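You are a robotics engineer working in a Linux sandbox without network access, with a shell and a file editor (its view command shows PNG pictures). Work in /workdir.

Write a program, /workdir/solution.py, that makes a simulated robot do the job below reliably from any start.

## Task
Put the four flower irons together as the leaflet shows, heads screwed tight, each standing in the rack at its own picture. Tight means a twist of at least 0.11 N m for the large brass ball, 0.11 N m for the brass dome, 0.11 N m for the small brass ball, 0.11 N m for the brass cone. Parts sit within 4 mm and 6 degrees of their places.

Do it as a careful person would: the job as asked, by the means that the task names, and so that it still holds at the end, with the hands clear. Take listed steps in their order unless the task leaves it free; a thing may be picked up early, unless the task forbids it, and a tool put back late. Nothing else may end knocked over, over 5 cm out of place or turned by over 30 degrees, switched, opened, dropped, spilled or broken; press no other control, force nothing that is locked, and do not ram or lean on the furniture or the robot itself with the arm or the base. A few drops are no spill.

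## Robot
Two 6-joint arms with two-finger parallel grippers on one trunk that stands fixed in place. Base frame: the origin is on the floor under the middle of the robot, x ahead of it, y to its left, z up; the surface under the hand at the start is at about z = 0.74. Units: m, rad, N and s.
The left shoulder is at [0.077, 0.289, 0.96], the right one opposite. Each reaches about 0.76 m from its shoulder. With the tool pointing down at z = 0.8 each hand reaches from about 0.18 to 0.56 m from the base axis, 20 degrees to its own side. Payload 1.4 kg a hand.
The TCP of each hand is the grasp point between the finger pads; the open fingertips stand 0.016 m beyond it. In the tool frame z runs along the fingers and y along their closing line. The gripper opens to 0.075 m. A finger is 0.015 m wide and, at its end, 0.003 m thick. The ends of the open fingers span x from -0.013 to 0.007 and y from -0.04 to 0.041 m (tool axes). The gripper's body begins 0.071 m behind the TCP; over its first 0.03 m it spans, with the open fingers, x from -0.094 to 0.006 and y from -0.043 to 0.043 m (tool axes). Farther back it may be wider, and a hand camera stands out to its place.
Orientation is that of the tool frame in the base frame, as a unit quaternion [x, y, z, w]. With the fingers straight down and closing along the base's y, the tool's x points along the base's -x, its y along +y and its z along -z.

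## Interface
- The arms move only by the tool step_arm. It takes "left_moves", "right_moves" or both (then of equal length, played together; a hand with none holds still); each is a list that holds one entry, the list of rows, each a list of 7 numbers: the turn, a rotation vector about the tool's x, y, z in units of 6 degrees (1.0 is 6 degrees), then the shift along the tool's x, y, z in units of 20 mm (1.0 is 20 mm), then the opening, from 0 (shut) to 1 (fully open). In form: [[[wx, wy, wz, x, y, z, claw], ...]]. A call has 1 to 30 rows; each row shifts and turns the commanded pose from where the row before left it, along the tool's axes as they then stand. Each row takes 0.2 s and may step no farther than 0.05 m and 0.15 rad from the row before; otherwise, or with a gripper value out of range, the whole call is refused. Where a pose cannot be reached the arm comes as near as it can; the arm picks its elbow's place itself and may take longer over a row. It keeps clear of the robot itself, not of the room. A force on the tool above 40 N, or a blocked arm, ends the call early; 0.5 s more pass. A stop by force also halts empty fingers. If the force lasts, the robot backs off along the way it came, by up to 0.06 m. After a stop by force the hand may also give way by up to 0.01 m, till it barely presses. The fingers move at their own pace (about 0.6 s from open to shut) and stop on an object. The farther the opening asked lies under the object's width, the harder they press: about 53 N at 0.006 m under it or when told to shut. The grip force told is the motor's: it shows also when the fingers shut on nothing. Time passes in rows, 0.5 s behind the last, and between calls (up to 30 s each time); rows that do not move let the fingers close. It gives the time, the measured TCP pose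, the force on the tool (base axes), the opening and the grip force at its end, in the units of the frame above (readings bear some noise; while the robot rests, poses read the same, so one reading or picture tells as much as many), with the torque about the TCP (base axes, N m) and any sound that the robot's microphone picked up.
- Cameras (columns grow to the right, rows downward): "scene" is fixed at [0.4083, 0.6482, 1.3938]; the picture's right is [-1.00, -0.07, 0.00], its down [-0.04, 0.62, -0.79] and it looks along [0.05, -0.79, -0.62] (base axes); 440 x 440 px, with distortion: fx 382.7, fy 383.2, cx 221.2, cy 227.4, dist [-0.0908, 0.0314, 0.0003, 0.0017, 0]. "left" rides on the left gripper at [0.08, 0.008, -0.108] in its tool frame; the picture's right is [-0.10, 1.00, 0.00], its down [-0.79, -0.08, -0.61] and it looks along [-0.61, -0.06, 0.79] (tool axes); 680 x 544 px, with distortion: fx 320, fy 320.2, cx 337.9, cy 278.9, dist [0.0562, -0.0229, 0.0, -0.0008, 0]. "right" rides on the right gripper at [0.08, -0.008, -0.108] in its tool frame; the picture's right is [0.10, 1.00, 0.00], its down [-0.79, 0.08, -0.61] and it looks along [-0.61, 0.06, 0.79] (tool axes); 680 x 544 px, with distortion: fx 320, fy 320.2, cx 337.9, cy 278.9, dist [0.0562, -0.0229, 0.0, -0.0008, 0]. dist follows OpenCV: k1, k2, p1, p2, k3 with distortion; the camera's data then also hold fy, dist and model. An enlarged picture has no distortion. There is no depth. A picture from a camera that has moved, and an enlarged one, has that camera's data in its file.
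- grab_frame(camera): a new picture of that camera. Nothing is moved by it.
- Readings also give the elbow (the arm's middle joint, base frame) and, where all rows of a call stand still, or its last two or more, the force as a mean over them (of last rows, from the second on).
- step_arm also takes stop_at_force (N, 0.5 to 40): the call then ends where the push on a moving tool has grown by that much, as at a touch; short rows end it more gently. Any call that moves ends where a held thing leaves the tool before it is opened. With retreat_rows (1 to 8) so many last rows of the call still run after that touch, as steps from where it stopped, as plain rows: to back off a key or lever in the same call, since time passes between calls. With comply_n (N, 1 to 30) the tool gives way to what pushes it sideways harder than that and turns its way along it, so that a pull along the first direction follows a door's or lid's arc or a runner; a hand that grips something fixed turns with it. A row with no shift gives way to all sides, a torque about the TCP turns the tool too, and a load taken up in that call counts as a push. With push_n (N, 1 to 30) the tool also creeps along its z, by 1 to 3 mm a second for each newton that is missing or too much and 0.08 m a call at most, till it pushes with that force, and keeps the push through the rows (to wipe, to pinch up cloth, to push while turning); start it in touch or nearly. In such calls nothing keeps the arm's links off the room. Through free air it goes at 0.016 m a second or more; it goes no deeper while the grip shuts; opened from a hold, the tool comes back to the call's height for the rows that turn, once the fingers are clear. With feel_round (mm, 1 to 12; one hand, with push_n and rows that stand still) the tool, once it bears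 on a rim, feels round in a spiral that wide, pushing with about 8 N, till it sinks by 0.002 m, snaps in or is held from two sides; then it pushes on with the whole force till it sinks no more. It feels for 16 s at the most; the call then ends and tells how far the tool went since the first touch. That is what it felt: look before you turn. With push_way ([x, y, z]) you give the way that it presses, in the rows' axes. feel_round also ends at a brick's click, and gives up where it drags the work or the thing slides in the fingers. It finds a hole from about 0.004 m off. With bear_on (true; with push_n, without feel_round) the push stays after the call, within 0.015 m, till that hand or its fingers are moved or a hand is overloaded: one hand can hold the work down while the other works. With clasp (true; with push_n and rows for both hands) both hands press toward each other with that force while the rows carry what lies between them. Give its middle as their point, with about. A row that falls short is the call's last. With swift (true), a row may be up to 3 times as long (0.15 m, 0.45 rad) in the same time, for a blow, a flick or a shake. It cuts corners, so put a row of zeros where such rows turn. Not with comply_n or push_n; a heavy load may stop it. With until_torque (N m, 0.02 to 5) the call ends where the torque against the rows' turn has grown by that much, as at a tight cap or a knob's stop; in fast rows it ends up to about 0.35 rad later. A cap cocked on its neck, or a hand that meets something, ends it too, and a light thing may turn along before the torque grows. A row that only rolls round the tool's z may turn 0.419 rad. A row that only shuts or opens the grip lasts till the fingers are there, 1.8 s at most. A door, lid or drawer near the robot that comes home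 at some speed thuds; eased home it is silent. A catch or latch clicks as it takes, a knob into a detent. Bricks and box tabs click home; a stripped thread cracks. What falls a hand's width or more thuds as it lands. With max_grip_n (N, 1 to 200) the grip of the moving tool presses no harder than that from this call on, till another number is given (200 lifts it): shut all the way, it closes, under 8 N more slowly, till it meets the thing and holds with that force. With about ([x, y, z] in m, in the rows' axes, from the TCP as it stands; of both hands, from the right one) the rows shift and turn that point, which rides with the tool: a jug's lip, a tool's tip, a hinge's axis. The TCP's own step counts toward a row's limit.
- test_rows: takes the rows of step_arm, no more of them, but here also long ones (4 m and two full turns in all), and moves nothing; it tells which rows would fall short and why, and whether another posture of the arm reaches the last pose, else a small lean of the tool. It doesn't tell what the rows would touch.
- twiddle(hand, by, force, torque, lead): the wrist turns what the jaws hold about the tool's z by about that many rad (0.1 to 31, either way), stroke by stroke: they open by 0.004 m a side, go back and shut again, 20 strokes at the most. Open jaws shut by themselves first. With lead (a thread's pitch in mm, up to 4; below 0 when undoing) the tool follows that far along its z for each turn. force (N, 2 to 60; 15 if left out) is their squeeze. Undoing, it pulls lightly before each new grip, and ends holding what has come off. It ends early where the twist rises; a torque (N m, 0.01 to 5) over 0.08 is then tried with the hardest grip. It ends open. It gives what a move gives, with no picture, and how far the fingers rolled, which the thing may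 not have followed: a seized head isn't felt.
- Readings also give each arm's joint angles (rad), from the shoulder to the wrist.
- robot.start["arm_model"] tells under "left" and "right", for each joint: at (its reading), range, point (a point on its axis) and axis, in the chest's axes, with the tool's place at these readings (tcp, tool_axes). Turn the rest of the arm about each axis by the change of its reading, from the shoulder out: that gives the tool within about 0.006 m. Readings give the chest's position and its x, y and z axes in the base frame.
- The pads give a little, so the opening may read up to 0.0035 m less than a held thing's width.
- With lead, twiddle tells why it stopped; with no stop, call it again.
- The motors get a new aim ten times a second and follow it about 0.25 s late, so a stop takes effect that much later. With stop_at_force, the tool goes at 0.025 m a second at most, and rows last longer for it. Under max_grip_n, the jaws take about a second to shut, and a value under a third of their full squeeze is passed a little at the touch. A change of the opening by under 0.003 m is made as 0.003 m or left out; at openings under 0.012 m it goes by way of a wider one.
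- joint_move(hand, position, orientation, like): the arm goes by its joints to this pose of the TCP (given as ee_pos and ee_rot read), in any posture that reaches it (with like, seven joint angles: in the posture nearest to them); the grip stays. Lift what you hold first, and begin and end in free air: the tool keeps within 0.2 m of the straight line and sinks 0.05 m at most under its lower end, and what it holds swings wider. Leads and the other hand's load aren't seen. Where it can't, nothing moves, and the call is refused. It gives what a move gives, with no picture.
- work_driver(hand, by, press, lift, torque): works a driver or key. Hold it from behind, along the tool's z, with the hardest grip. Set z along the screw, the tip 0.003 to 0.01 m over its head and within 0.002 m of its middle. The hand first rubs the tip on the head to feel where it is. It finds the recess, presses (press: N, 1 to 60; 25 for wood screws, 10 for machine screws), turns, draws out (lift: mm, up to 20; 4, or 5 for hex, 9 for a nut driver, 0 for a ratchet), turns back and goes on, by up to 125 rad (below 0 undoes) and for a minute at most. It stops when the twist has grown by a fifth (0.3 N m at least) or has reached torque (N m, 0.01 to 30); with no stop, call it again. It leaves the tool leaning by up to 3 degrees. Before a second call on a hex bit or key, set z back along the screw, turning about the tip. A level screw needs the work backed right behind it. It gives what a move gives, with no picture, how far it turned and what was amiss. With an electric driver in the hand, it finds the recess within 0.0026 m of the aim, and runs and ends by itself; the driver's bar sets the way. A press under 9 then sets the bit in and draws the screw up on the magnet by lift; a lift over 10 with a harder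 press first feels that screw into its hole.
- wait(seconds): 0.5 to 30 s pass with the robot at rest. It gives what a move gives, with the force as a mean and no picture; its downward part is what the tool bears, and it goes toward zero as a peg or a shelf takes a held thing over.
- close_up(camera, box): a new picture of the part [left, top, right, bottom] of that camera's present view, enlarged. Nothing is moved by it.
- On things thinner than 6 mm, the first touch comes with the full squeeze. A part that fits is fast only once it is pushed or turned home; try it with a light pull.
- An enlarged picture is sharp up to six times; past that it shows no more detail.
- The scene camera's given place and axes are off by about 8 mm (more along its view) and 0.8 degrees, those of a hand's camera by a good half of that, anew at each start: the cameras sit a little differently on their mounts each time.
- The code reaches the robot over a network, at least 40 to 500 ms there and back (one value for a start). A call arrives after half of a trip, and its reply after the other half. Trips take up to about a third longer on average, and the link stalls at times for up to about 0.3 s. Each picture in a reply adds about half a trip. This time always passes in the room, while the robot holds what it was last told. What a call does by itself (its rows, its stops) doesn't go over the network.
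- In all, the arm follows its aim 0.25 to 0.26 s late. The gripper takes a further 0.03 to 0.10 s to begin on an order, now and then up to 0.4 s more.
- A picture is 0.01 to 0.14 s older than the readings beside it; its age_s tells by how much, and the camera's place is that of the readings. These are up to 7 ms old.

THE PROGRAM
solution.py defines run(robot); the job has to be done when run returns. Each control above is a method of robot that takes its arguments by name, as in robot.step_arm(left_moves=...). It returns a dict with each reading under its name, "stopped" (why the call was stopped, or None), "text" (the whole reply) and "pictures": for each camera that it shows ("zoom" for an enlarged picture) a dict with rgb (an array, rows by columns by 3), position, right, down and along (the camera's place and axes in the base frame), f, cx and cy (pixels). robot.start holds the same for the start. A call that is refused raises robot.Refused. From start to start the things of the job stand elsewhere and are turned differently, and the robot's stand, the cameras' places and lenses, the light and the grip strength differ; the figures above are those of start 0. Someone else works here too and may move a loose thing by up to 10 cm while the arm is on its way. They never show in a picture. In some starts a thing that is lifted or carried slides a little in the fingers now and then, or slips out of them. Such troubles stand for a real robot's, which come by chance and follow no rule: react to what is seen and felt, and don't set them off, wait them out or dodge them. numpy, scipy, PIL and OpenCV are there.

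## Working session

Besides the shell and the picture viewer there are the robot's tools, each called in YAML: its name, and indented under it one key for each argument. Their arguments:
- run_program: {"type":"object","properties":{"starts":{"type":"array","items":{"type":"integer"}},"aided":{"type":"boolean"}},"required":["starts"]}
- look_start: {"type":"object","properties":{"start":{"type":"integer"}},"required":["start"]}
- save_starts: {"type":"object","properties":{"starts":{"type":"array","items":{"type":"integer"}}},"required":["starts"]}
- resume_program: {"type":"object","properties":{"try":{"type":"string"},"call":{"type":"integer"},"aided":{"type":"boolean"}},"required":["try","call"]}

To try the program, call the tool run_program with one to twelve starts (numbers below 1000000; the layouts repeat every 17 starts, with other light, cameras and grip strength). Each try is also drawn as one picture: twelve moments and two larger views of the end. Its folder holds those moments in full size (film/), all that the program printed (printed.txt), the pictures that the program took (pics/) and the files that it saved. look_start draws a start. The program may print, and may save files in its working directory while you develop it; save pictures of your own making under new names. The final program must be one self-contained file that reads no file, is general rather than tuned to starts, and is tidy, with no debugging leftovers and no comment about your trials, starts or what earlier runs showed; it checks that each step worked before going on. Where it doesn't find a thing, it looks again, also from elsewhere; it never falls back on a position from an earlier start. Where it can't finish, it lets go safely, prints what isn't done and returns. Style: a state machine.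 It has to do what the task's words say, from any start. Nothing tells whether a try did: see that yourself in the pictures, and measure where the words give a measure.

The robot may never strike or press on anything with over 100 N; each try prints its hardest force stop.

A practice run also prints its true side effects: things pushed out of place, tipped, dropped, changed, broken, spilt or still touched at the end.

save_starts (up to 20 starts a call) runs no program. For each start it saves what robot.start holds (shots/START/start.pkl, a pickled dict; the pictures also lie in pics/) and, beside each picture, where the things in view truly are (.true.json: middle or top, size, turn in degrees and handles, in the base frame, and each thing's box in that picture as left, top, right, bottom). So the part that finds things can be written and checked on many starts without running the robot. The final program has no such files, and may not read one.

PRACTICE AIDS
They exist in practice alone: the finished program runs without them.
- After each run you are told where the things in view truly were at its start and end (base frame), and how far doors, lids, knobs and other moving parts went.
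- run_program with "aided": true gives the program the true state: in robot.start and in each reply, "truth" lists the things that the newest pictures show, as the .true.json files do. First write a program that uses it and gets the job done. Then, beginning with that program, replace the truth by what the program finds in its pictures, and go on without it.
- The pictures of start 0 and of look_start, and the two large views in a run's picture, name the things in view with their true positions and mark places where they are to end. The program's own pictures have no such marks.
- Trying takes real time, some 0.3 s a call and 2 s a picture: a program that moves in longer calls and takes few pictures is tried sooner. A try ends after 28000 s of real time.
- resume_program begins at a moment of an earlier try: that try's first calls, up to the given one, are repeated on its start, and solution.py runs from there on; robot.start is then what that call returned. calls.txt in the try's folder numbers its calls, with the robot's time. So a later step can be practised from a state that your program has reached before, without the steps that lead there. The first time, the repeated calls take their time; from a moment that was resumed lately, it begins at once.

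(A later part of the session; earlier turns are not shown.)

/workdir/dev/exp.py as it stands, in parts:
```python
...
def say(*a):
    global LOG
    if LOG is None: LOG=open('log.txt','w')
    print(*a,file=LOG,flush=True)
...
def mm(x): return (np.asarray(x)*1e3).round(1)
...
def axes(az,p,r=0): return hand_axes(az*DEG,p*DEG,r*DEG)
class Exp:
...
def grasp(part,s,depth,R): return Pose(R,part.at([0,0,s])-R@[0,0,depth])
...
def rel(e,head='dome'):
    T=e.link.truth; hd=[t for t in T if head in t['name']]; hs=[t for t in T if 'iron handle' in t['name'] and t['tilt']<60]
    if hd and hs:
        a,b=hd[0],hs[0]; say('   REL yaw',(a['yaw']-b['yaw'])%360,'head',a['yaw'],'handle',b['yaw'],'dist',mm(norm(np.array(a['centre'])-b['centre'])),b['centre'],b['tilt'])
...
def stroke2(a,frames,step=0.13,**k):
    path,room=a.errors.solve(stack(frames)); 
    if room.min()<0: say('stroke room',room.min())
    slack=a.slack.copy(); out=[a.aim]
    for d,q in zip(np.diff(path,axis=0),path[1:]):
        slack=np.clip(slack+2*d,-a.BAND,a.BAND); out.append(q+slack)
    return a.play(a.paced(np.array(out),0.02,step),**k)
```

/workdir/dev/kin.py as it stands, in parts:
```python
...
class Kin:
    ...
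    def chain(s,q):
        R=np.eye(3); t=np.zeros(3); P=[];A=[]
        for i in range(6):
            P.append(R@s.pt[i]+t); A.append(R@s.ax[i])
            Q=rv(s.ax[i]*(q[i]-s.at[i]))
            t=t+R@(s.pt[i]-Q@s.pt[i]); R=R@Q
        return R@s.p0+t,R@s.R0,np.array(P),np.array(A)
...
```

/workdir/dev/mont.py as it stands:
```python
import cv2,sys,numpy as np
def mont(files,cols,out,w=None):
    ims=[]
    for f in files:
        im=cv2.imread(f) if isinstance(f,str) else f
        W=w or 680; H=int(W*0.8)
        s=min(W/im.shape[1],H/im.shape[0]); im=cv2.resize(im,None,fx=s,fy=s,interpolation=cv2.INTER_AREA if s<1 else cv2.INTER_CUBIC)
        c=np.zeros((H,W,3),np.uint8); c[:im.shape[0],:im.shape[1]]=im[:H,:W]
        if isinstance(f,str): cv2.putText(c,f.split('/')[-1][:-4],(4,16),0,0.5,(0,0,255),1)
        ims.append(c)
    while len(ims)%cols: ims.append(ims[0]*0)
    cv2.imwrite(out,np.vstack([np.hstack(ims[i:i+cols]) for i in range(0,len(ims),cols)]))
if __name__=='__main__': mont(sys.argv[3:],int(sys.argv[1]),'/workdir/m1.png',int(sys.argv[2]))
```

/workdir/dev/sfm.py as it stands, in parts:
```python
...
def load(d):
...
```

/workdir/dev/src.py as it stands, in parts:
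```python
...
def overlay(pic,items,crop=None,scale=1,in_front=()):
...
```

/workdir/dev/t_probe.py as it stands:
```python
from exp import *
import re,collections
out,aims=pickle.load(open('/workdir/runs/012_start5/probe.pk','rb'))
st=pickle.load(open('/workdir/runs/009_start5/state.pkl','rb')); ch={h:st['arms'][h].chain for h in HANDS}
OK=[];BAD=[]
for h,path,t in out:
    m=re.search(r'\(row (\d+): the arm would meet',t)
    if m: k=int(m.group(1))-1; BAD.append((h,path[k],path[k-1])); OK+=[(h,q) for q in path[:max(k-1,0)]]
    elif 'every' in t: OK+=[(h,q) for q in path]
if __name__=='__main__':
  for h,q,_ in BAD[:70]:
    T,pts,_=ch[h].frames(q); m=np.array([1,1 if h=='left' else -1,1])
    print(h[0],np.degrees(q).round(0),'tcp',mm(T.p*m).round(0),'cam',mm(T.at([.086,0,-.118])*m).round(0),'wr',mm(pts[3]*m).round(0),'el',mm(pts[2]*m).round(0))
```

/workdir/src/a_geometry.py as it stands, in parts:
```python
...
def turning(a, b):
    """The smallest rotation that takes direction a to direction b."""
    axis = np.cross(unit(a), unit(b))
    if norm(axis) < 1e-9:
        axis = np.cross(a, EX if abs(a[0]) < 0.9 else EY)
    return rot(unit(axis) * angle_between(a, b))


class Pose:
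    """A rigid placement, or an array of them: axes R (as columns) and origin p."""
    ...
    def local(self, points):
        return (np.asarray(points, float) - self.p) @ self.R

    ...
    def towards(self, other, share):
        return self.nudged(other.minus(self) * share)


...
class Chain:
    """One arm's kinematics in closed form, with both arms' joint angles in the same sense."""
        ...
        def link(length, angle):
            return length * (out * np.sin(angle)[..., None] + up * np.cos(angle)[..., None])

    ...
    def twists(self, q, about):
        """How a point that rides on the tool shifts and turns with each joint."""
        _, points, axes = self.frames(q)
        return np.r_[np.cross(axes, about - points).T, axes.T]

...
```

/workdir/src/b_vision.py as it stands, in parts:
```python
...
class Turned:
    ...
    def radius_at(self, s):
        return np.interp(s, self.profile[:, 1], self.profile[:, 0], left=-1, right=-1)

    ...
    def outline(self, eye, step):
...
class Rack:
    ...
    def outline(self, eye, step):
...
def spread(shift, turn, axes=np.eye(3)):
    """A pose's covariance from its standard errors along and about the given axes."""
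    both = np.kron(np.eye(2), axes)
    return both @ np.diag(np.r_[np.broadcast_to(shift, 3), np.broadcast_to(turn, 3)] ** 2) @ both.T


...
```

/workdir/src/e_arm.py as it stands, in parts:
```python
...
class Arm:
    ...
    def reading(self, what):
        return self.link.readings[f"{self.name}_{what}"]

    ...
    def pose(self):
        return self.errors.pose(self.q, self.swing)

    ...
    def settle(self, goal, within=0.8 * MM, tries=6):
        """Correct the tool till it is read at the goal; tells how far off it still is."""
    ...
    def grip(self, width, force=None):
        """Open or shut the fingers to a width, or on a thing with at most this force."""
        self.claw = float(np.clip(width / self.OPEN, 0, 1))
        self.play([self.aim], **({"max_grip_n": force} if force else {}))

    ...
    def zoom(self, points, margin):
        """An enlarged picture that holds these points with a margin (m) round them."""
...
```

```bash
cd /workdir; d=$(ls -d runs/* | tail -1); cut -c1-130 $d/log.txt | head -24; echo; grep REL $d/log.txt | tail -22 | cut -c1-90; grep "end " $d/log.txt | tail -22 | cut -c1-120; grep '#' $d/log.txt | head -5 | cut -c1-300
```

```text
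0.5 F [0.3, -1.8, 0.4] T [-0.05, 0.11, 0.03] Tz -0.04 0.029 12.4
   start sup 0.70 vs nominal [-1.1 -0.2  3.1] in tool [5.1 2.4 4.9]
   REL yaw 165.0 head 58.0 handle -107.0 dist 83.5 [0.338, 0.066, 0.854] 17
saved state.pkl at call 155
   a00 sup 0.81 vs nominal [-1.3 -0.5  2.8] in tool [0.3 0.1 7.6]
   end  [-2.4 -0.2 -0.7] F [1.0, -0.5, 0.0] T [0.01, 0.02, 0.07] Tz -0.07 0.029 11.5
   b00 sup 0.73 vs nominal [-1.5  1.1  0.3] in tool [0.9 1.  9. ]
   REL yaw 65.0 head -42.0 handle -107.0 dist 82.8 [0.337, 0.066, 0.853] 18
   a01 sup 0.78 vs nominal [-2.1  0.5  1.1] in tool [1.8 0.7 5.9]
   end  [-2.   0.1 -0.2] F [2.8, -1.3, -0.2] T [0.07, -0.01, 0.05] Tz -0.06 0.029 10.9
   b01 sup 0.75 vs nominal [-1.4  0.7 -0.5] in tool [0.6 0.9 8.6]
   REL yaw 326.0 head -141.0 handle -107.0 dist 83.2 [0.336, 0.065, 0.852] 18
   a02 sup 0.77 vs nominal [-1.6  0.1  0. ] in tool [ 0.6 -0.2  6.6]
   end  [-1.5 -0.3  1. ] F [8.6, -4.1, 0.8] T [0.01, 0.03, 0.01] Tz -0.02 0.029 10.6
   b02 sup 0.73 vs nominal [-1.3  0.8 -1.5] in tool [1.6 0.8 8.8]
   REL yaw 227.0 head 120.0 handle -107.0 dist 82.1 [0.336, 0.066, 0.852] 18
   a03 sup 0.78 vs nominal [-1.7  0.6 -0.3] in tool [0.6 0.3 6.5]
   end  [-1.9 -0.4  0.9] F [7.6, -3.3, 1.6] T [0.11, -0.09, 0.05] Tz -0.06 0.029 10.7
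   b03 sup 0.72 vs nominal [-1.7  0.5 -1.6] in tool [0.4 0.8 9.3]
   REL yaw 126.0 head 19.0 handle -107.0 dist 82.1 [0.336, 0.065, 0.852] 18
saved state_3.pkl at call 180
   a04 sup 0.79 vs nominal [-1.4 -0.  -0.9] in tool [-0.7  0.1  6.8]
   end  [-1.1  1.4  0.3] F [-8.4, 2.8, 0.9] T [0.1, -0.1, 0.07] Tz -0.07 0.029 11.8
   b04 sup 0.75 vs nominal [-0.9  0.7 -1.7] in tool [1.  0.9 9.4]

   REL yaw 29.0 head -78.0 handle -107.0 dist 81.1 [0.336, 0.065, 0.853] 18
   REL yaw 287.0 head -180.0 handle -107.0 dist 81.8 [0.337, 0.065, 0.853] 18
   REL yaw 191.0 head 84.0 handle -107.0 dist 80.9 [0.337, 0.066, 0.854] 18
   REL yaw 89.0 head -18.0 handle -107.0 dist 80.9 [0.337, 0.066, 0.855] 18
   REL yaw 352.0 head -115.0 handle -107.0 dist 80.9 [0.337, 0.066, 0.854] 18
   REL yaw 250.0 head 143.0 handle -107.0 dist 80.9 [0.337, 0.066, 0.854] 18
   REL yaw 152.0 head 45.0 handle -107.0 dist 80.0 [0.337, 0.067, 0.856] 18
   REL yaw 52.0 head -55.0 handle -107.0 dist 80.0 [0.337, 0.067, 0.856] 18
   REL yaw 312.0 head -155.0 handle -107.0 dist 79.0 [0.337, 0.067, 0.856] 18
   REL yaw 214.0 head 107.0 handle -107.0 dist 78.8 [0.338, 0.066, 0.856] 18
   REL yaw 177.0 head 69.0 handle -108.0 dist 79.0 [0.339, 0.065, 0.857] 18
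   REL yaw 176.0 head 68.0 handle -108.0 dist 79.8 [0.339, 0.066, 0.857] 18
   REL yaw 171.0 head 63.0 handle -108.0 dist 79.5 [0.34, 0.066, 0.858] 17
   REL yaw 170.0 head 62.0 handle -108.0 dist 78.6 [0.34, 0.066, 0.858] 18
   REL yaw 170.0 head 62.0 handle -108.0 dist 78.6 [0.34, 0.066, 0.858] 17
   REL yaw 169.0 head 61.0 handle -108.0 dist 78.6 [0.34, 0.067, 0.86] 17
   REL yaw 168.0 head 60.0 handle -108.0 dist 79.5 [0.34, 0.067, 0.86] 17
   REL yaw 168.0 head 60.0 handle -108.0 dist 79.3 [0.34, 0.067, 0.859] 17
   REL yaw 167.0 head 59.0 handle -108.0 dist 79.5 [0.34, 0.067, 0.86] 17
   REL yaw 166.0 head 58.0 handle -108.0 dist 79.5 [0.34, 0.067, 0.86] 17
   REL yaw 166.0 head 58.0 handle -108.0 dist 79.5 [0.34, 0.067, 0.86] 17
   REL yaw 165.0 head 57.0 handle -108.0 dist 79.5 [0.34, 0.067, 0.86] 17
   end  [-1.1  1.4  0.3] F [-8.4, 2.8, 0.9] T [0.1, -0.1, 0.07] Tz -0.07 0.029 11.8
   end  [-1.   0.4  1.4] F [2.6, -0.7, 0.4] T [0.08, 0.03, 0.09] Tz -0.11 0.029 11.2
   end  [-0.8  0.1  1.7] F [0.4, -0.3, 0.0] T [0.08, 0.04, 0.06] Tz -0.09 0.029 11.8
   end  [-1.   0.4  1.6] F [-2.4, 0.8, 0.1] T [0.04, -0.1, 0.08] Tz -0.06 0.029 11.7
   end  [-1.2 -0.3  1. ] F [-5.1, 3.0, 0.0] T [-0.04, -0.11, 0.08] Tz -0.04 0.029 11.4
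   end  [-0.6 -0.7  1.1] F [-7.6, 3.9, -0.6] T [0.0, -0.09, 0.07] Tz -0.05 0.029 11.4
   end  [-0.4 -0.3  0.5] F [-3.5, 1.3, -2.4] T [0.1, -0.13, 0.02] Tz -0.02 0.029 11.1
   end  [-1.7  0.5  0.3] F [-3.4, 1.7, -3.4] T [0.1, -0.07, 0.05] Tz -0.06 0.029 12.0
   end  [-0.8  0.3  1.2] F [3.1, -2.3, 0.4] T [0.08, 0.0, 0.06] Tz -0.08 0.029 10.3
   end  [-0.4 -0.   2.2] F [3.4, -1.3, -0.3] T [0.0, 0.05, 0.05] Tz -0.06 0.029 11.2
   end  [ 0.7 -1.7  2.2] F [0.4, -1.3, 1.1] T [0.04, -0.06, 0.21] Tz -0.19 0.029 11.7
   end  [-0.1 -0.9  3.2] F [-2.2, 0.4, -1.9] T [0.01, -0.02, 0.23] Tz -0.21 0.029 11.7
   end  [ 0.5 -1.8  2.4] F [2.5, -1.8, -0.6] T [0.09, -0.1, 0.14] Tz -0.13 0.0292 10.0
   end  [-1.2 -0.6  3.2] F [-5.1, 2.6, -3.9] T [-0.07, 0.03, 0.19] Tz -0.17 0.029 11.7
   end  [-0.3 -0.9  3.1] F [-1.1, -0.8, -1.1] T [0.04, -0.05, 0.16] Tz -0.15 0.029 11.3
   end  [-0.1 -1.5  3.6] F [-4.2, 2.9, -2.4] T [-0.02, -0.03, 0.15] Tz -0.13 0.029 10.5
   end  [-1.  -0.6  4.1] F [-0.9, 1.0, -2.1] T [0.04, -0.06, 0.15] Tz -0.14 0.029 11.6
   end  [-1.8 -0.2  4. ] F [-2.0, 0.9, -2.5] T [0.05, 0.0, 0.19] Tz -0.19 0.029 11.2
   end  [-0.8 -0.8  4.1] F [6.4, -3.7, 1.4] T [0.13, 0.04, 0.18] Tz -0.21 0.029 9.3
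   end  [-0.7 -1.2  4.3] F [8.9, -3.8, 0.9] T [0.05, 0.09, 0.23] Tz -0.25 0.029 11.3
   end  [-1.  -0.4  4.7] F [9.9, -5.6, 1.3] T [0.16, 0.02, 0.22] Tz -0.25 0.029 10.4
   end  [-1.3 -0.2  4.1] F [1.0, -1.5, -2.1] T [0.1, 0.0, 0.2] Tz -0.21 0.029 10.7
```

```bash
cd /workdir; grep saved runs/022_start5/log.txt | tail -3; cat > solution.py <<'EOF'
import sys; sys.path.insert(0,'/workdir/dev')
from exp import *
def run(robot):
    e=Exp(robot,'/workdir/runs/022_start5/state_15.pkl'); a=e.arms['left']; r=e.arms['right']
    HD=e.HD; N=e.N; e.link.loud=False; e.link.strict=False
    def top(HD,psi,up=0): R=turning(UP,HD.axis)@axes(40+psi,0); return grasp(HD,0.0193+up,0.007,R)
    def arcs(A,B,p0,p1): return [top(A.towards(B,s),p0+(p1-p0)*s) for s in np.linspace(0,1,30)]
    def rd():
        J=a.chain.twists(a.q,a.chain.pose(a.q).p); tau=J.T@np.r_[a.reading('force'),a.reading('torque')]
        return 'tau6 %.2f'%tau[5],'lag6 %.1f'%((a.aim-a.q)[5]/DEG),'Tz %.2f'%(a.reading('torque')@a.pose.axis),a.width,a.reading('gripper_force'),'holder Tz %.2f'%(r.reading('torque')@a.pose.axis)
    def see(HD,tag):
        pic=a.zoom(HD.at([[0,0,-0.05],[0,0,0.03]]),0.02); F=fit(DOME,HD,spread(2.5*MM,0.3*DEG),[pic]); cv2.imwrite(tag+'.png',overlay(pic,[(DOME,F.pose)]))
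        if F.support<0.3: raise SystemExit('lost')
        return Pose(N.R,F.pose.p)
    P0,P1=20,-40
    for k,f in enumerate((6,6,12,12,18,18,25,25,32,32,40,40,50,50,200,200,200)):
        HD=see(HD,'a%02d'%k); a.settle(top(HD,P0),1.2*MM,2)
        a.grip(0,f)
        M=Pose(N.R,N.at([0,0,N.local(HD.p)[2]])); stroke2(a,arcs(HD,M,P0,P1)); say(f,'end ',mm(a.pose.p-top(M,P1).p),*rd())
        a.grip(0.042); HD=see(M,'b%02d'%k); rel(e); stroke2(a,arcs(HD,HD,P1,P0))
    for k in range(2):
        stroke2(a,arcs(HD,HD,P0,P1)); say('free',*rd()); stroke2(a,arcs(HD,HD,P1,P0))
EOF
```

```text
saved state_15.pkl at call 264
saved state_19.pkl at call 295
saved state_23.pkl at call 325
```

resume_program:
  try: "022_start5"
  call: 264
  aided: true

```text
start 5: the program ran to its end; ended at 566 s after 132 calls; force stops 0; side effects: iron handle0 is still touched; picture: runs/023_start5/film.png
truly, at the start (base frame, m): iron rack middle [0.546, 0.019, 0.764], turned -96.0 degrees; iron handle middle [0.379, 0.261, 0.757], turned -90.0 degrees; heat guard middle [0.322, -0.009, 0.757], turned -101.0 degrees; iron handle middle [0.379, 0.206, 0.757], turned -90.0 degrees; heat guard middle [0.306, -0.152, 0.757], turned -71.0 degrees; iron handle middle [0.379, 0.154, 0.757], turned -90.0 degrees; heat guard middle [0.328, -0.265, 0.757], turned 95.0 degrees; iron handle middle [0.379, 0.099, 0.757], turned -90.0 degrees; heat guard middle [0.264, -0.038, 0.757], turned 162.0 degrees; large brass ball middle [0.393, 0.008, 0.754], turned -175.0 degrees; brass dome middle [0.299, -0.096, 0.755], turned 32.0 degrees; small brass ball middle [0.41, -0.18, 0.757], turned -146.0 degrees; brass cone middle [0.586, -0.216, 0.749], turned 179.0 degrees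; handle rest middle [0.358, 0.18, 0.745], turned -90.0 degrees; peg board middle [0.409, -0.163, 0.748], turned -94.0 degrees; stem sleeve middle [0.314, 0.4, 0.759], turned -90.0 degrees
truly, at the end (base frame, m): iron rack middle [0.546, 0.019, 0.764], turned -96.0 degrees; iron handle middle [0.338, 0.065, 0.862], turned 153.0 degrees; heat guard middle [0.351, 0.075, 0.906], turned -171.0 degrees; iron handle middle [0.379, 0.206, 0.757], turned -90.0 degrees; heat guard middle [0.306, -0.152, 0.757], turned -71.0 degrees; iron handle middle [0.379, 0.154, 0.757], turned -90.0 degrees; heat guard middle [0.328, -0.265, 0.757], turned 95.0 degrees; iron handle middle [0.379, 0.099, 0.757], turned -90.0 degrees; heat guard middle [0.264, -0.038, 0.757], turned 162.0 degrees; large brass ball middle [0.393, 0.008, 0.754], turned -175.0 degrees; brass dome middle [0.359, 0.082, 0.936], turned -63.0 degrees; small brass ball middle [0.41, -0.18, 0.757], turned -146.0 degrees; brass cone middle [0.586, -0.216, 0.749], turned 179.0 degrees; handle rest middle [0.358, 0.18, 0.745], turned -90.0 degrees; peg board middle [0.409, -0.163, 0.748], turned -94.0 degrees; stem sleeve middle [0.314, 0.4, 0.759], turned -90.0 degrees
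```

```bash
cd /workdir; d=$(ls -d runs/* | tail -1); cut -c1-220 $d/log.txt | head -50
```

```text
6 end  [ 1.9 -1.7  2.3] tau6 -0.02 lag6 0.9 Tz -0.13 0.0292 6.9 holder Tz 0.09
   REL yaw 173.0 head 65.0 handle -108.0 dist 78.6 [0.34, 0.066, 0.858] 18
6 end  [ 1.3 -1.5  2.6] tau6 -0.24 lag6 1.0 Tz -0.16 0.0292 6.6 holder Tz 0.09
   REL yaw 173.0 head 65.0 handle -108.0 dist 78.6 [0.34, 0.067, 0.859] 17
12 end  [ 1.4 -1.1  1.7] tau6 -0.08 lag6 1.6 Tz -0.19 0.029 10.8 holder Tz 0.12
   REL yaw 172.0 head 64.0 handle -108.0 dist 78.6 [0.34, 0.067, 0.86] 17
12 end  [ 1.9 -2.   2.6] tau6 -0.34 lag6 1.7 Tz -0.17 0.029 11.8 holder Tz 0.12
   REL yaw 172.0 head 64.0 handle -108.0 dist 78.6 [0.34, 0.067, 0.86] 17
18 end  [ 4.3 -2.2  0.5] tau6 -0.08 lag6 2.0 Tz -0.20 0.0288 17.3 holder Tz 0.27
   REL yaw 170.0 head 62.0 handle -108.0 dist 79.5 [0.34, 0.067, 0.86] 17
18 end  [ 4.7 -1.7  0.9] tau6 -0.20 lag6 2.0 Tz -0.24 0.029 16.4 holder Tz 0.22
   REL yaw 169.0 head 61.0 handle -108.0 dist 79.5 [0.34, 0.067, 0.86] 17
25 end  [ 2.4 -2.3  1.3] tau6 -0.16 lag6 2.4 Tz -0.24 0.0288 21.5 holder Tz 0.28
   REL yaw 158.0 head 49.0 handle -109.0 dist 78.8 [0.34, 0.068, 0.86] 18
25 end  [ 2.6 -1.4  2.1] tau6 -0.56 lag6 2.1 Tz -0.38 0.0288 22.1 holder Tz 0.34
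   REL yaw 157.0 head 48.0 handle -109.0 dist 79.8 [0.34, 0.068, 0.86] 18
32 end  [ 2.  -3.4  1.7] tau6 -0.29 lag6 2.7 Tz -0.29 0.029 29.9 holder Tz 0.32
   REL yaw 150.0 head -1.0 handle -151.0 dist 79.7 [0.338, 0.065, 0.861] 18
32 end  [ 1.3 -3.8  2.4] tau6 -0.61 lag6 4.0 Tz -0.47 0.029 29.1 holder Tz 0.42
   REL yaw 151.0 head -54.0 handle 155.0 dist 79.2 [0.338, 0.065, 0.861] 19
40 end  [ 1.3 -3.3  2.2] tau6 -0.23 lag6 2.8 Tz -0.33 0.0288 38.1 holder Tz 0.30
   REL yaw 149.0 head -94.0 handle 117.0 dist 79.2 [0.338, 0.066, 0.861] 19
40 end  [ 1.6 -3.7  2.6] tau6 -0.46 lag6 3.8 Tz -0.46 0.0288 38.3 holder Tz 0.45
   REL yaw 145.0 head -151.0 handle 64.0 dist 78.7 [0.338, 0.065, 0.862] 19
50 end  [ 3.1 -2.5  3.1] tau6 -0.20 lag6 2.2 Tz -0.38 0.0288 46.1 holder Tz 0.36
   REL yaw 147.0 head 152.0 handle 5.0 dist 79.0 [0.337, 0.065, 0.862] 20
50 end  [ 2.2 -3.5  3.3] tau6 -0.51 lag6 3.8 Tz -0.52 0.029 46.3 holder Tz 0.50
   REL yaw 146.0 head 100.0 handle -46.0 dist 79.1 [0.337, 0.066, 0.862] 20
200 end  [ 2.3 -3.9  3.8] tau6 -0.41 lag6 2.6 Tz -0.44 0.0285 57.9 holder Tz 0.39
   REL yaw 142.0 head 43.0 handle -99.0 dist 79.5 [0.338, 0.066, 0.862] 20
200 end  [ 2.8 -4.4  4. ] tau6 -0.49 lag6 2.9 Tz -0.48 0.029 57.9 holder Tz 0.45
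   REL yaw 142.0 head -13.0 handle -155.0 dist 79.7 [0.338, 0.065, 0.862] 20
200 end  [ 3.1 -4.5  4.3] tau6 -0.58 lag6 3.8 Tz -0.43 0.0285 57.7 holder Tz 0.44
   REL yaw 144.0 head -63.0 handle 153.0 dist 79.3 [0.339, 0.066, 0.862] 19
free tau6 -0.12 lag6 0.1 Tz -0.05 0.0416 0.1 holder Tz 0.04
free tau6 -0.05 lag6 0.5 Tz -0.02 0.0416 0.0 holder Tz 0.05
```

```bash
cd /workdir; python3 dev/mont.py 4 380 shots/{1,4,6,7,9,12,14,15}/pics/000_scene.png shots/{6,14}/pics/000_left.png shots/{4,12}/pics/000_right.png; python3 - <<'EOF'
import json
names={}
for s in range(17):
    th={}
    for c in ['scene','left','right']:
        for t in json.load(open(f'shots/{s}/pics/000_{c}.true.json'))['things']:
            th[(t['name'],tuple(t['centre']))]=t
    for t in th.values(): names.setdefault(t['name'],[]).append(t)
import numpy as np
for n,L in names.items():
    c=np.array([t['centre'] for t in L]); print(n,len(L),L[0]['size'],c.min(0),c.max(0),max(t['foot_top_z'][1] for t in L))
EOF
sed -n 1,20p dev/t_body.py; sed -n 1,22p dev/t_inrack.py
```

```text
iron rack 17 [0.3, 0.09, 0.048] [ 0.496 -0.155  0.764] [0.611 0.168 0.764] 0.788
iron handle 68 [0.023, 0.023, 0.139] [ 0.231 -0.011  0.757] [0.461 0.336 0.757] 0.77
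heat guard 68 [0.028, 0.028, 0.034] [ 0.25  -0.446  0.757] [0.705 0.232 0.757] 0.774
large brass ball 17 [0.032, 0.032, 0.042] [ 0.346 -0.422  0.754] [0.591 0.243 0.762] 0.783
brass dome 17 [0.03, 0.03, 0.03] [ 0.278 -0.44   0.754] [ 0.636 -0.018  0.763] 0.777
small brass ball 17 [0.019, 0.019, 0.03] [ 0.229 -0.358  0.748] [0.601 0.119 0.757] 0.768
brass cone 17 [0.021, 0.021, 0.043] [ 0.294 -0.303  0.749] [0.611 0.012 0.758] 0.77
peg board 14 [0.235, 0.05, 0.016] [ 0.374 -0.26   0.748] [ 0.468 -0.11   0.748] 0.756
handle rest 16 [0.215, 0.085, 0.01] [0.263 0.069 0.745] [0.429 0.255 0.745] 0.75
stem sleeve 15 [0.011, 0.011, 0.022] [0.264 0.3   0.759] [0.364 0.45  0.759] 0.77
leaf sprig 2 [0.14, 0.032, 0.012] [0.144 0.363 0.746] [0.191 0.41  0.746] 0.752
flower heart 2 [0.016, 0.016, 0.016] [0.264 0.4   0.756] [0.364 0.45  0.756] 0.764
calyx 1 [0.032, 0.032, 0.012] [0.364 0.45  0.754] [0.364 0.45  0.754] 0.76
from t_probe import *
def balls(w=0.075):
    B=[]
    for side in (1,-1):
        for x,z,t in [(4,13,3),(-2,13,3),(3,4,5),(-12,4,5),(2,-10,7),(-23,-8,7),(-12,-10,7),(0,-25,12),(-20,-25,12),(-40,-27,12),(-3,-45,20),(-30,-45,20),(-58,-46,20),(-82,-60,24)]:
            B.append((x,side*(w*500+t/2),z,max(t/2,3)))
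    for x in (-82,-44,-6):
        for y in (-32,0,32): B.append((x,y,-73,14))
    for z in (-100,-130,-160,-185): B.append((-44,0,z,29))
    B+= [(86,0,-118,18),(50,0,-130,6),(15,0,-135,6)]
    return np.array(B)*MM
B=balls()
def cloud(h,Q):
    T,pts,ax=ch[h].frames(np.array(Q)); X=np.einsum('nij,kj->nki',T.R,B[:,:3])+T.p[:,None]
    side=ax[:,4]; yawm=pts[:,4,None]-side[:,None]*np.array([0.05,0.08])[:,None]
    X=np.concatenate([X,pts[:,3:4],yawm],1); r=np.r_[B[:,3],0.04,0.03,0.03]
    return X*[1,1 if h=='left' else -1,1],r
def allc(L):
    X=np.concatenate([cloud(h,[l[1] for l in L if l[0]==h])[0] for h in HANDS]); return X,cloud('left',[L[0][1]])[1]
XO,r=allc(OK[::2]); XB,_=allc(BAD)
from exp import *
from scipy.spatial import cKDTree
POLY=np.array([(7,16),(-5,16),(-28,-8),(-50,-30),(-70,-45),(-94,-55),(-94,-62),(7,-62)],np.float32)
def hand(w,step=3.):
    P=[]
    for x in np.arange(-94,7.1,step):
        for z in np.arange(-62,16.1,step):
            if cv2.pointPolygonTest(POLY,(float(x),float(z)),True)>-0.8:
                t=np.interp(-z,[-16,0,15,35,55],[3,5,8,16,24])
                for y in np.linspace(0,t,2+int(t/6)): P+=[(x,w/2+y,z),(x,-w/2-y,z)]
    for x in np.linspace(-94,6,18):
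        for y in np.linspace(-43,43,15):
            for z in (-64,-75,-85): P.append((x,y,z))
    for z in np.arange(-85,-196,-10):
        for a in np.linspace(0,6.28,18): P.append((-44+28.5*np.cos(a),28.5*np.sin(a),z))
    for x in np.arange(-80,-140,-10):
        for a in np.linspace(0,6.28,18): P.append((x,28.5*np.sin(a),-170+28.5*np.cos(a)))
    R=spin(1,-37.5*DEG)
    for x in (-11,0,11):
        for y in (-14,0,14):
            for z in (-11,0,11): P.append(np.array([86,0,-118])+R@[x,y,z])
    for t in np.linspace(0,1,14): P.append((-15+t*95,0,-130+t*10))
```

View /workdir/m1.png

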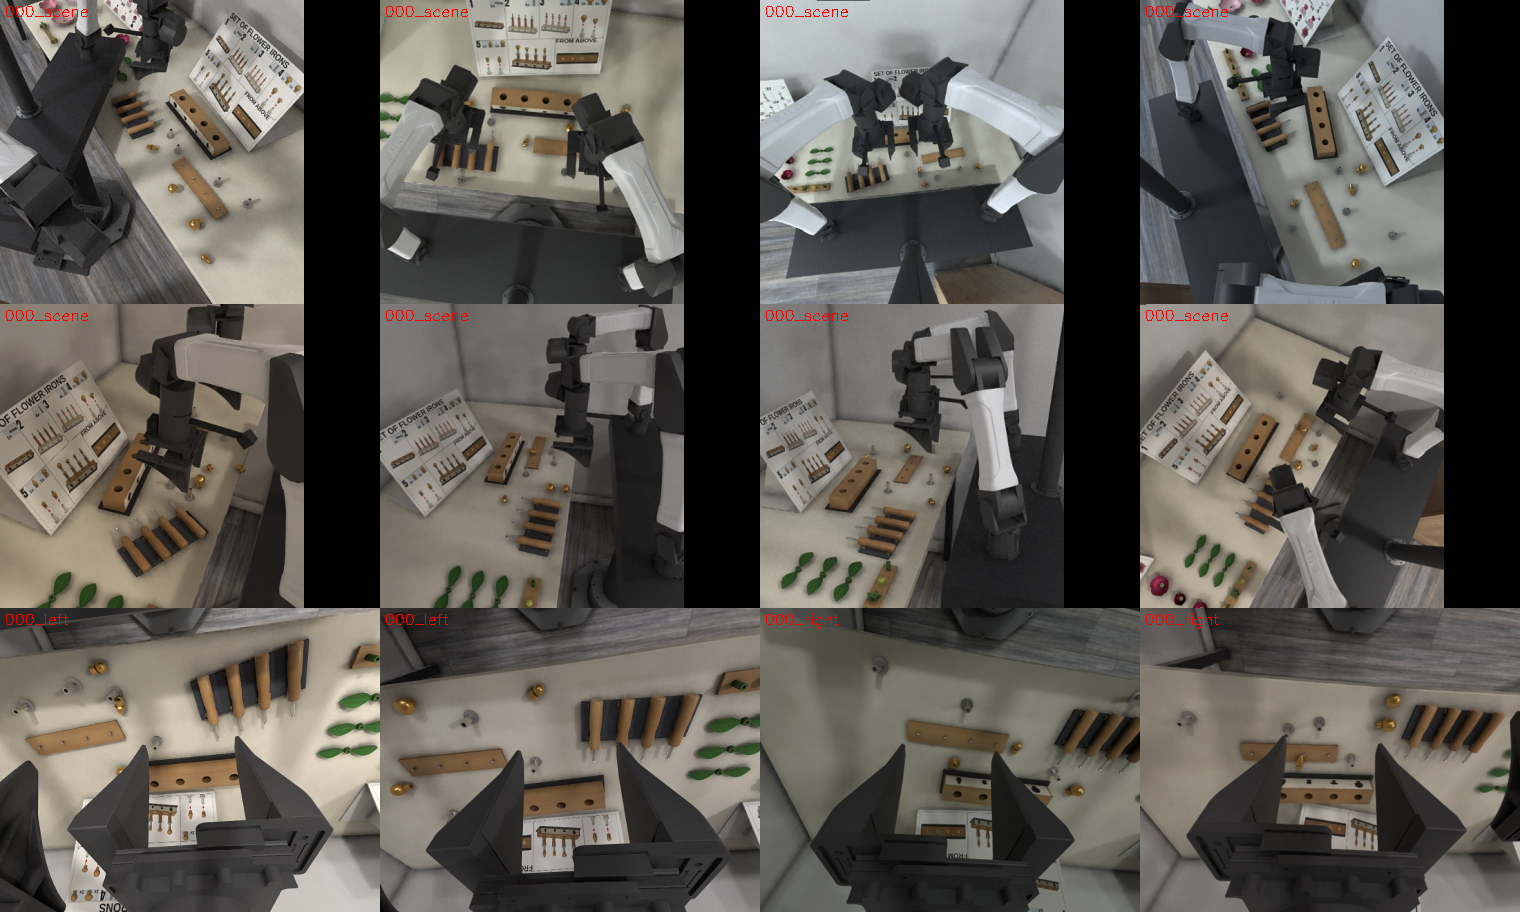

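```bash
cd /workdir; mkdir -p dev/old_src; cp src/*.py dev/old_src/; grep -E "stair|went" runs/014_start5/log.txt runs/010_start5/log.txt | cut -d: -f2- | cut -c1-140 | head -40; python3 - <<'EOF'
import sys; sys.path.insert(0,'dev')
from src import *
import time
st=pickle.load(open('shots/5/start.pkl','rb')); print([k for k in st]); print({k:(v.shape if hasattr(v,'shape') else v) for k,v in st['pictures']['left'].items()})
c=Chain(st['arm_model']['left'],np.array(st['chest position'])); print(c.base,c.lead,c.upper,c.fore,c.neck,c.tip,c.low/DEG,c.high/DEG)
for n,sh in dict(H=HANDLE,G=GUARD,L=LARGE_BALL,D=DOME,S=SMALL_BALL,C=CONE).items():
    t=time.time(); o=sh.outline(np.array([0.2,0.1,0.2]),0.003); dt=time.time()-t
    s=np.linspace(0,sh.length,400); r=np.maximum(sh.radius_at(s),0); V=np.trapezoid(np.pi*r*r,s); print(n,len(o),'%.1f ms'%(dt*1e3),'V cm3 %.1f'%(V*1e6),'com',np.trapezoid(np.pi*r*r*s,s)/V)
EOF
ls runs/009_start2/pics | head -30
```

```text
stair: off [-2.2 -2.  20.3] tilt [-0.5 -1. ]
   went [-0.5  1.6 -8.5 -0.4 -1.  -0.5] asked [ 2.2  2.  -8.3 -0.5 -1.   0. ]
stair: off [-0.1  1.2 11.5] tilt [-0.1 -0.1]
   went [ 0.   0.2 -6.6  0.   0.   0.1] asked [ 0.1 -1.2 -6.5 -0.1 -0.1  0. ]
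stair: off [0.3 1.  5.8] tilt [0.  0.2]
   went [ 0.6 -0.6 -8.2 -0.2 -0.3 -0.1] asked [ -0.3  -1.  -13.8   0.    0.2   0. ]
stair: off [-2.2 -1.  19.2] tilt [-0.1 -0.3]
   went [  2.3   0.4 -10.6  -0.3   0.1  -0.4] asked [ 2.2  1.  -7.2 -0.1 -0.3  0. ]
stair: off [-1.4  0.7  6.1] tilt [ 0.1 -0.4]
   went [ 0.8 -0.7 -1.   0.2 -0.3  0. ] asked [ 1.4 -0.7 -1.1  0.1 -0.4  0. ]
stair: off [ 0.5 -0.5  6.3] tilt [-0.1  0. ]
   went [ -0.8   1.  -13.7  -0.   -0.2  -0.1] asked [ -0.5   0.5 -16.3  -0.1   0.    0. ]
stair: off [-2.9 -0.5 18. ] tilt [ 0.1 -1.2]
   went [ 0.7  1.9 -9.2  0.5 -0.7 -0.4] asked [ 2.9  0.5 -6.   0.1 -1.2  0. ]
stair: off [-2.1  1.6  7.8] tilt [-0.3 -0.5]
   went [ 2.3 -1.4 -1.1 -0.4 -0.7  0. ] asked [ 2.1 -1.6 -2.8 -0.3 -0.5  0. ]
stair: off [0.9 0.1 7.3] tilt [0.3 0.2]
   went [-0.5  0.7 -9.4  0.1 -0.1  0.1] asked [ -0.9  -0.1 -10.3   0.3   0.2   0. ]
['stopped', 'text', 'time_s', 'left_ee_pos', 'left_ee_rot', 'left_force', 'left_torque', 'left_grip_width', 'left_gripper_force', 'left_joint angles', 'left_elbow', 'right_ee_pos', 'right_ee_rot', 'right_force', 'right_torque', 'right_grip_width', 'right_gripper_force', 'right_joint angles', 'right_elbow', 'chest position', 'chest axes', 'pictures', 'arm_model']
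{'position': (3,), 'right': (3,), 'down': (3,), 'along': (3,), 'f': 320.0, 'cx': 337.9, 'cy': 278.9, 'fy': 320.2, 'dist': (5,), 'model': 'radial', 'age_s': 0.038, 'rgb': (544, 680, 3)}
[0.06   0.3003 0.96  ] 0.020026232796010342 0.2639835411536106 0.2522308664695897 0.07405216248699446 [ 0.0439 -0.      0.1663] [-173.      -88.        2.0002  -88.      -88.0002 -118.0001] [148.0002 118.0001 175.0002  88.      87.9998 118.0001]
H 135 2.4 ms V cm3 38.6 com 0.050049197683027125
G 90 1.6 ms V cm3 4.8 com 0.013951597240752811
L 71 1.2 ms V cm3 18.7 com 0.024237602193288722
D 68 1.3 ms V cm3 8.7 com 0.017555063222013993
S 66 1.1 ms V cm3 5.5 com 0.014424218678320545
C 68 1.5 ms V cm3 7.3 com 0.017409576764701264
000_left.json
000_left.png
000_right.json
000_right.png
000_scene.json
000_scene.png
003_right.json
003_right.png
006_right.json
006_right.png
008_right.json
008_right.png
011_right.json
011_right.png
013_right.json
013_right.png
015_right.json
015_right.png
018_right.json
018_right.png
021_right.json
021_right.png
023_right.json
023_right.png
027_left.json
027_left.png
030_left.json
030_left.png
032_left.json
032_left.png
```

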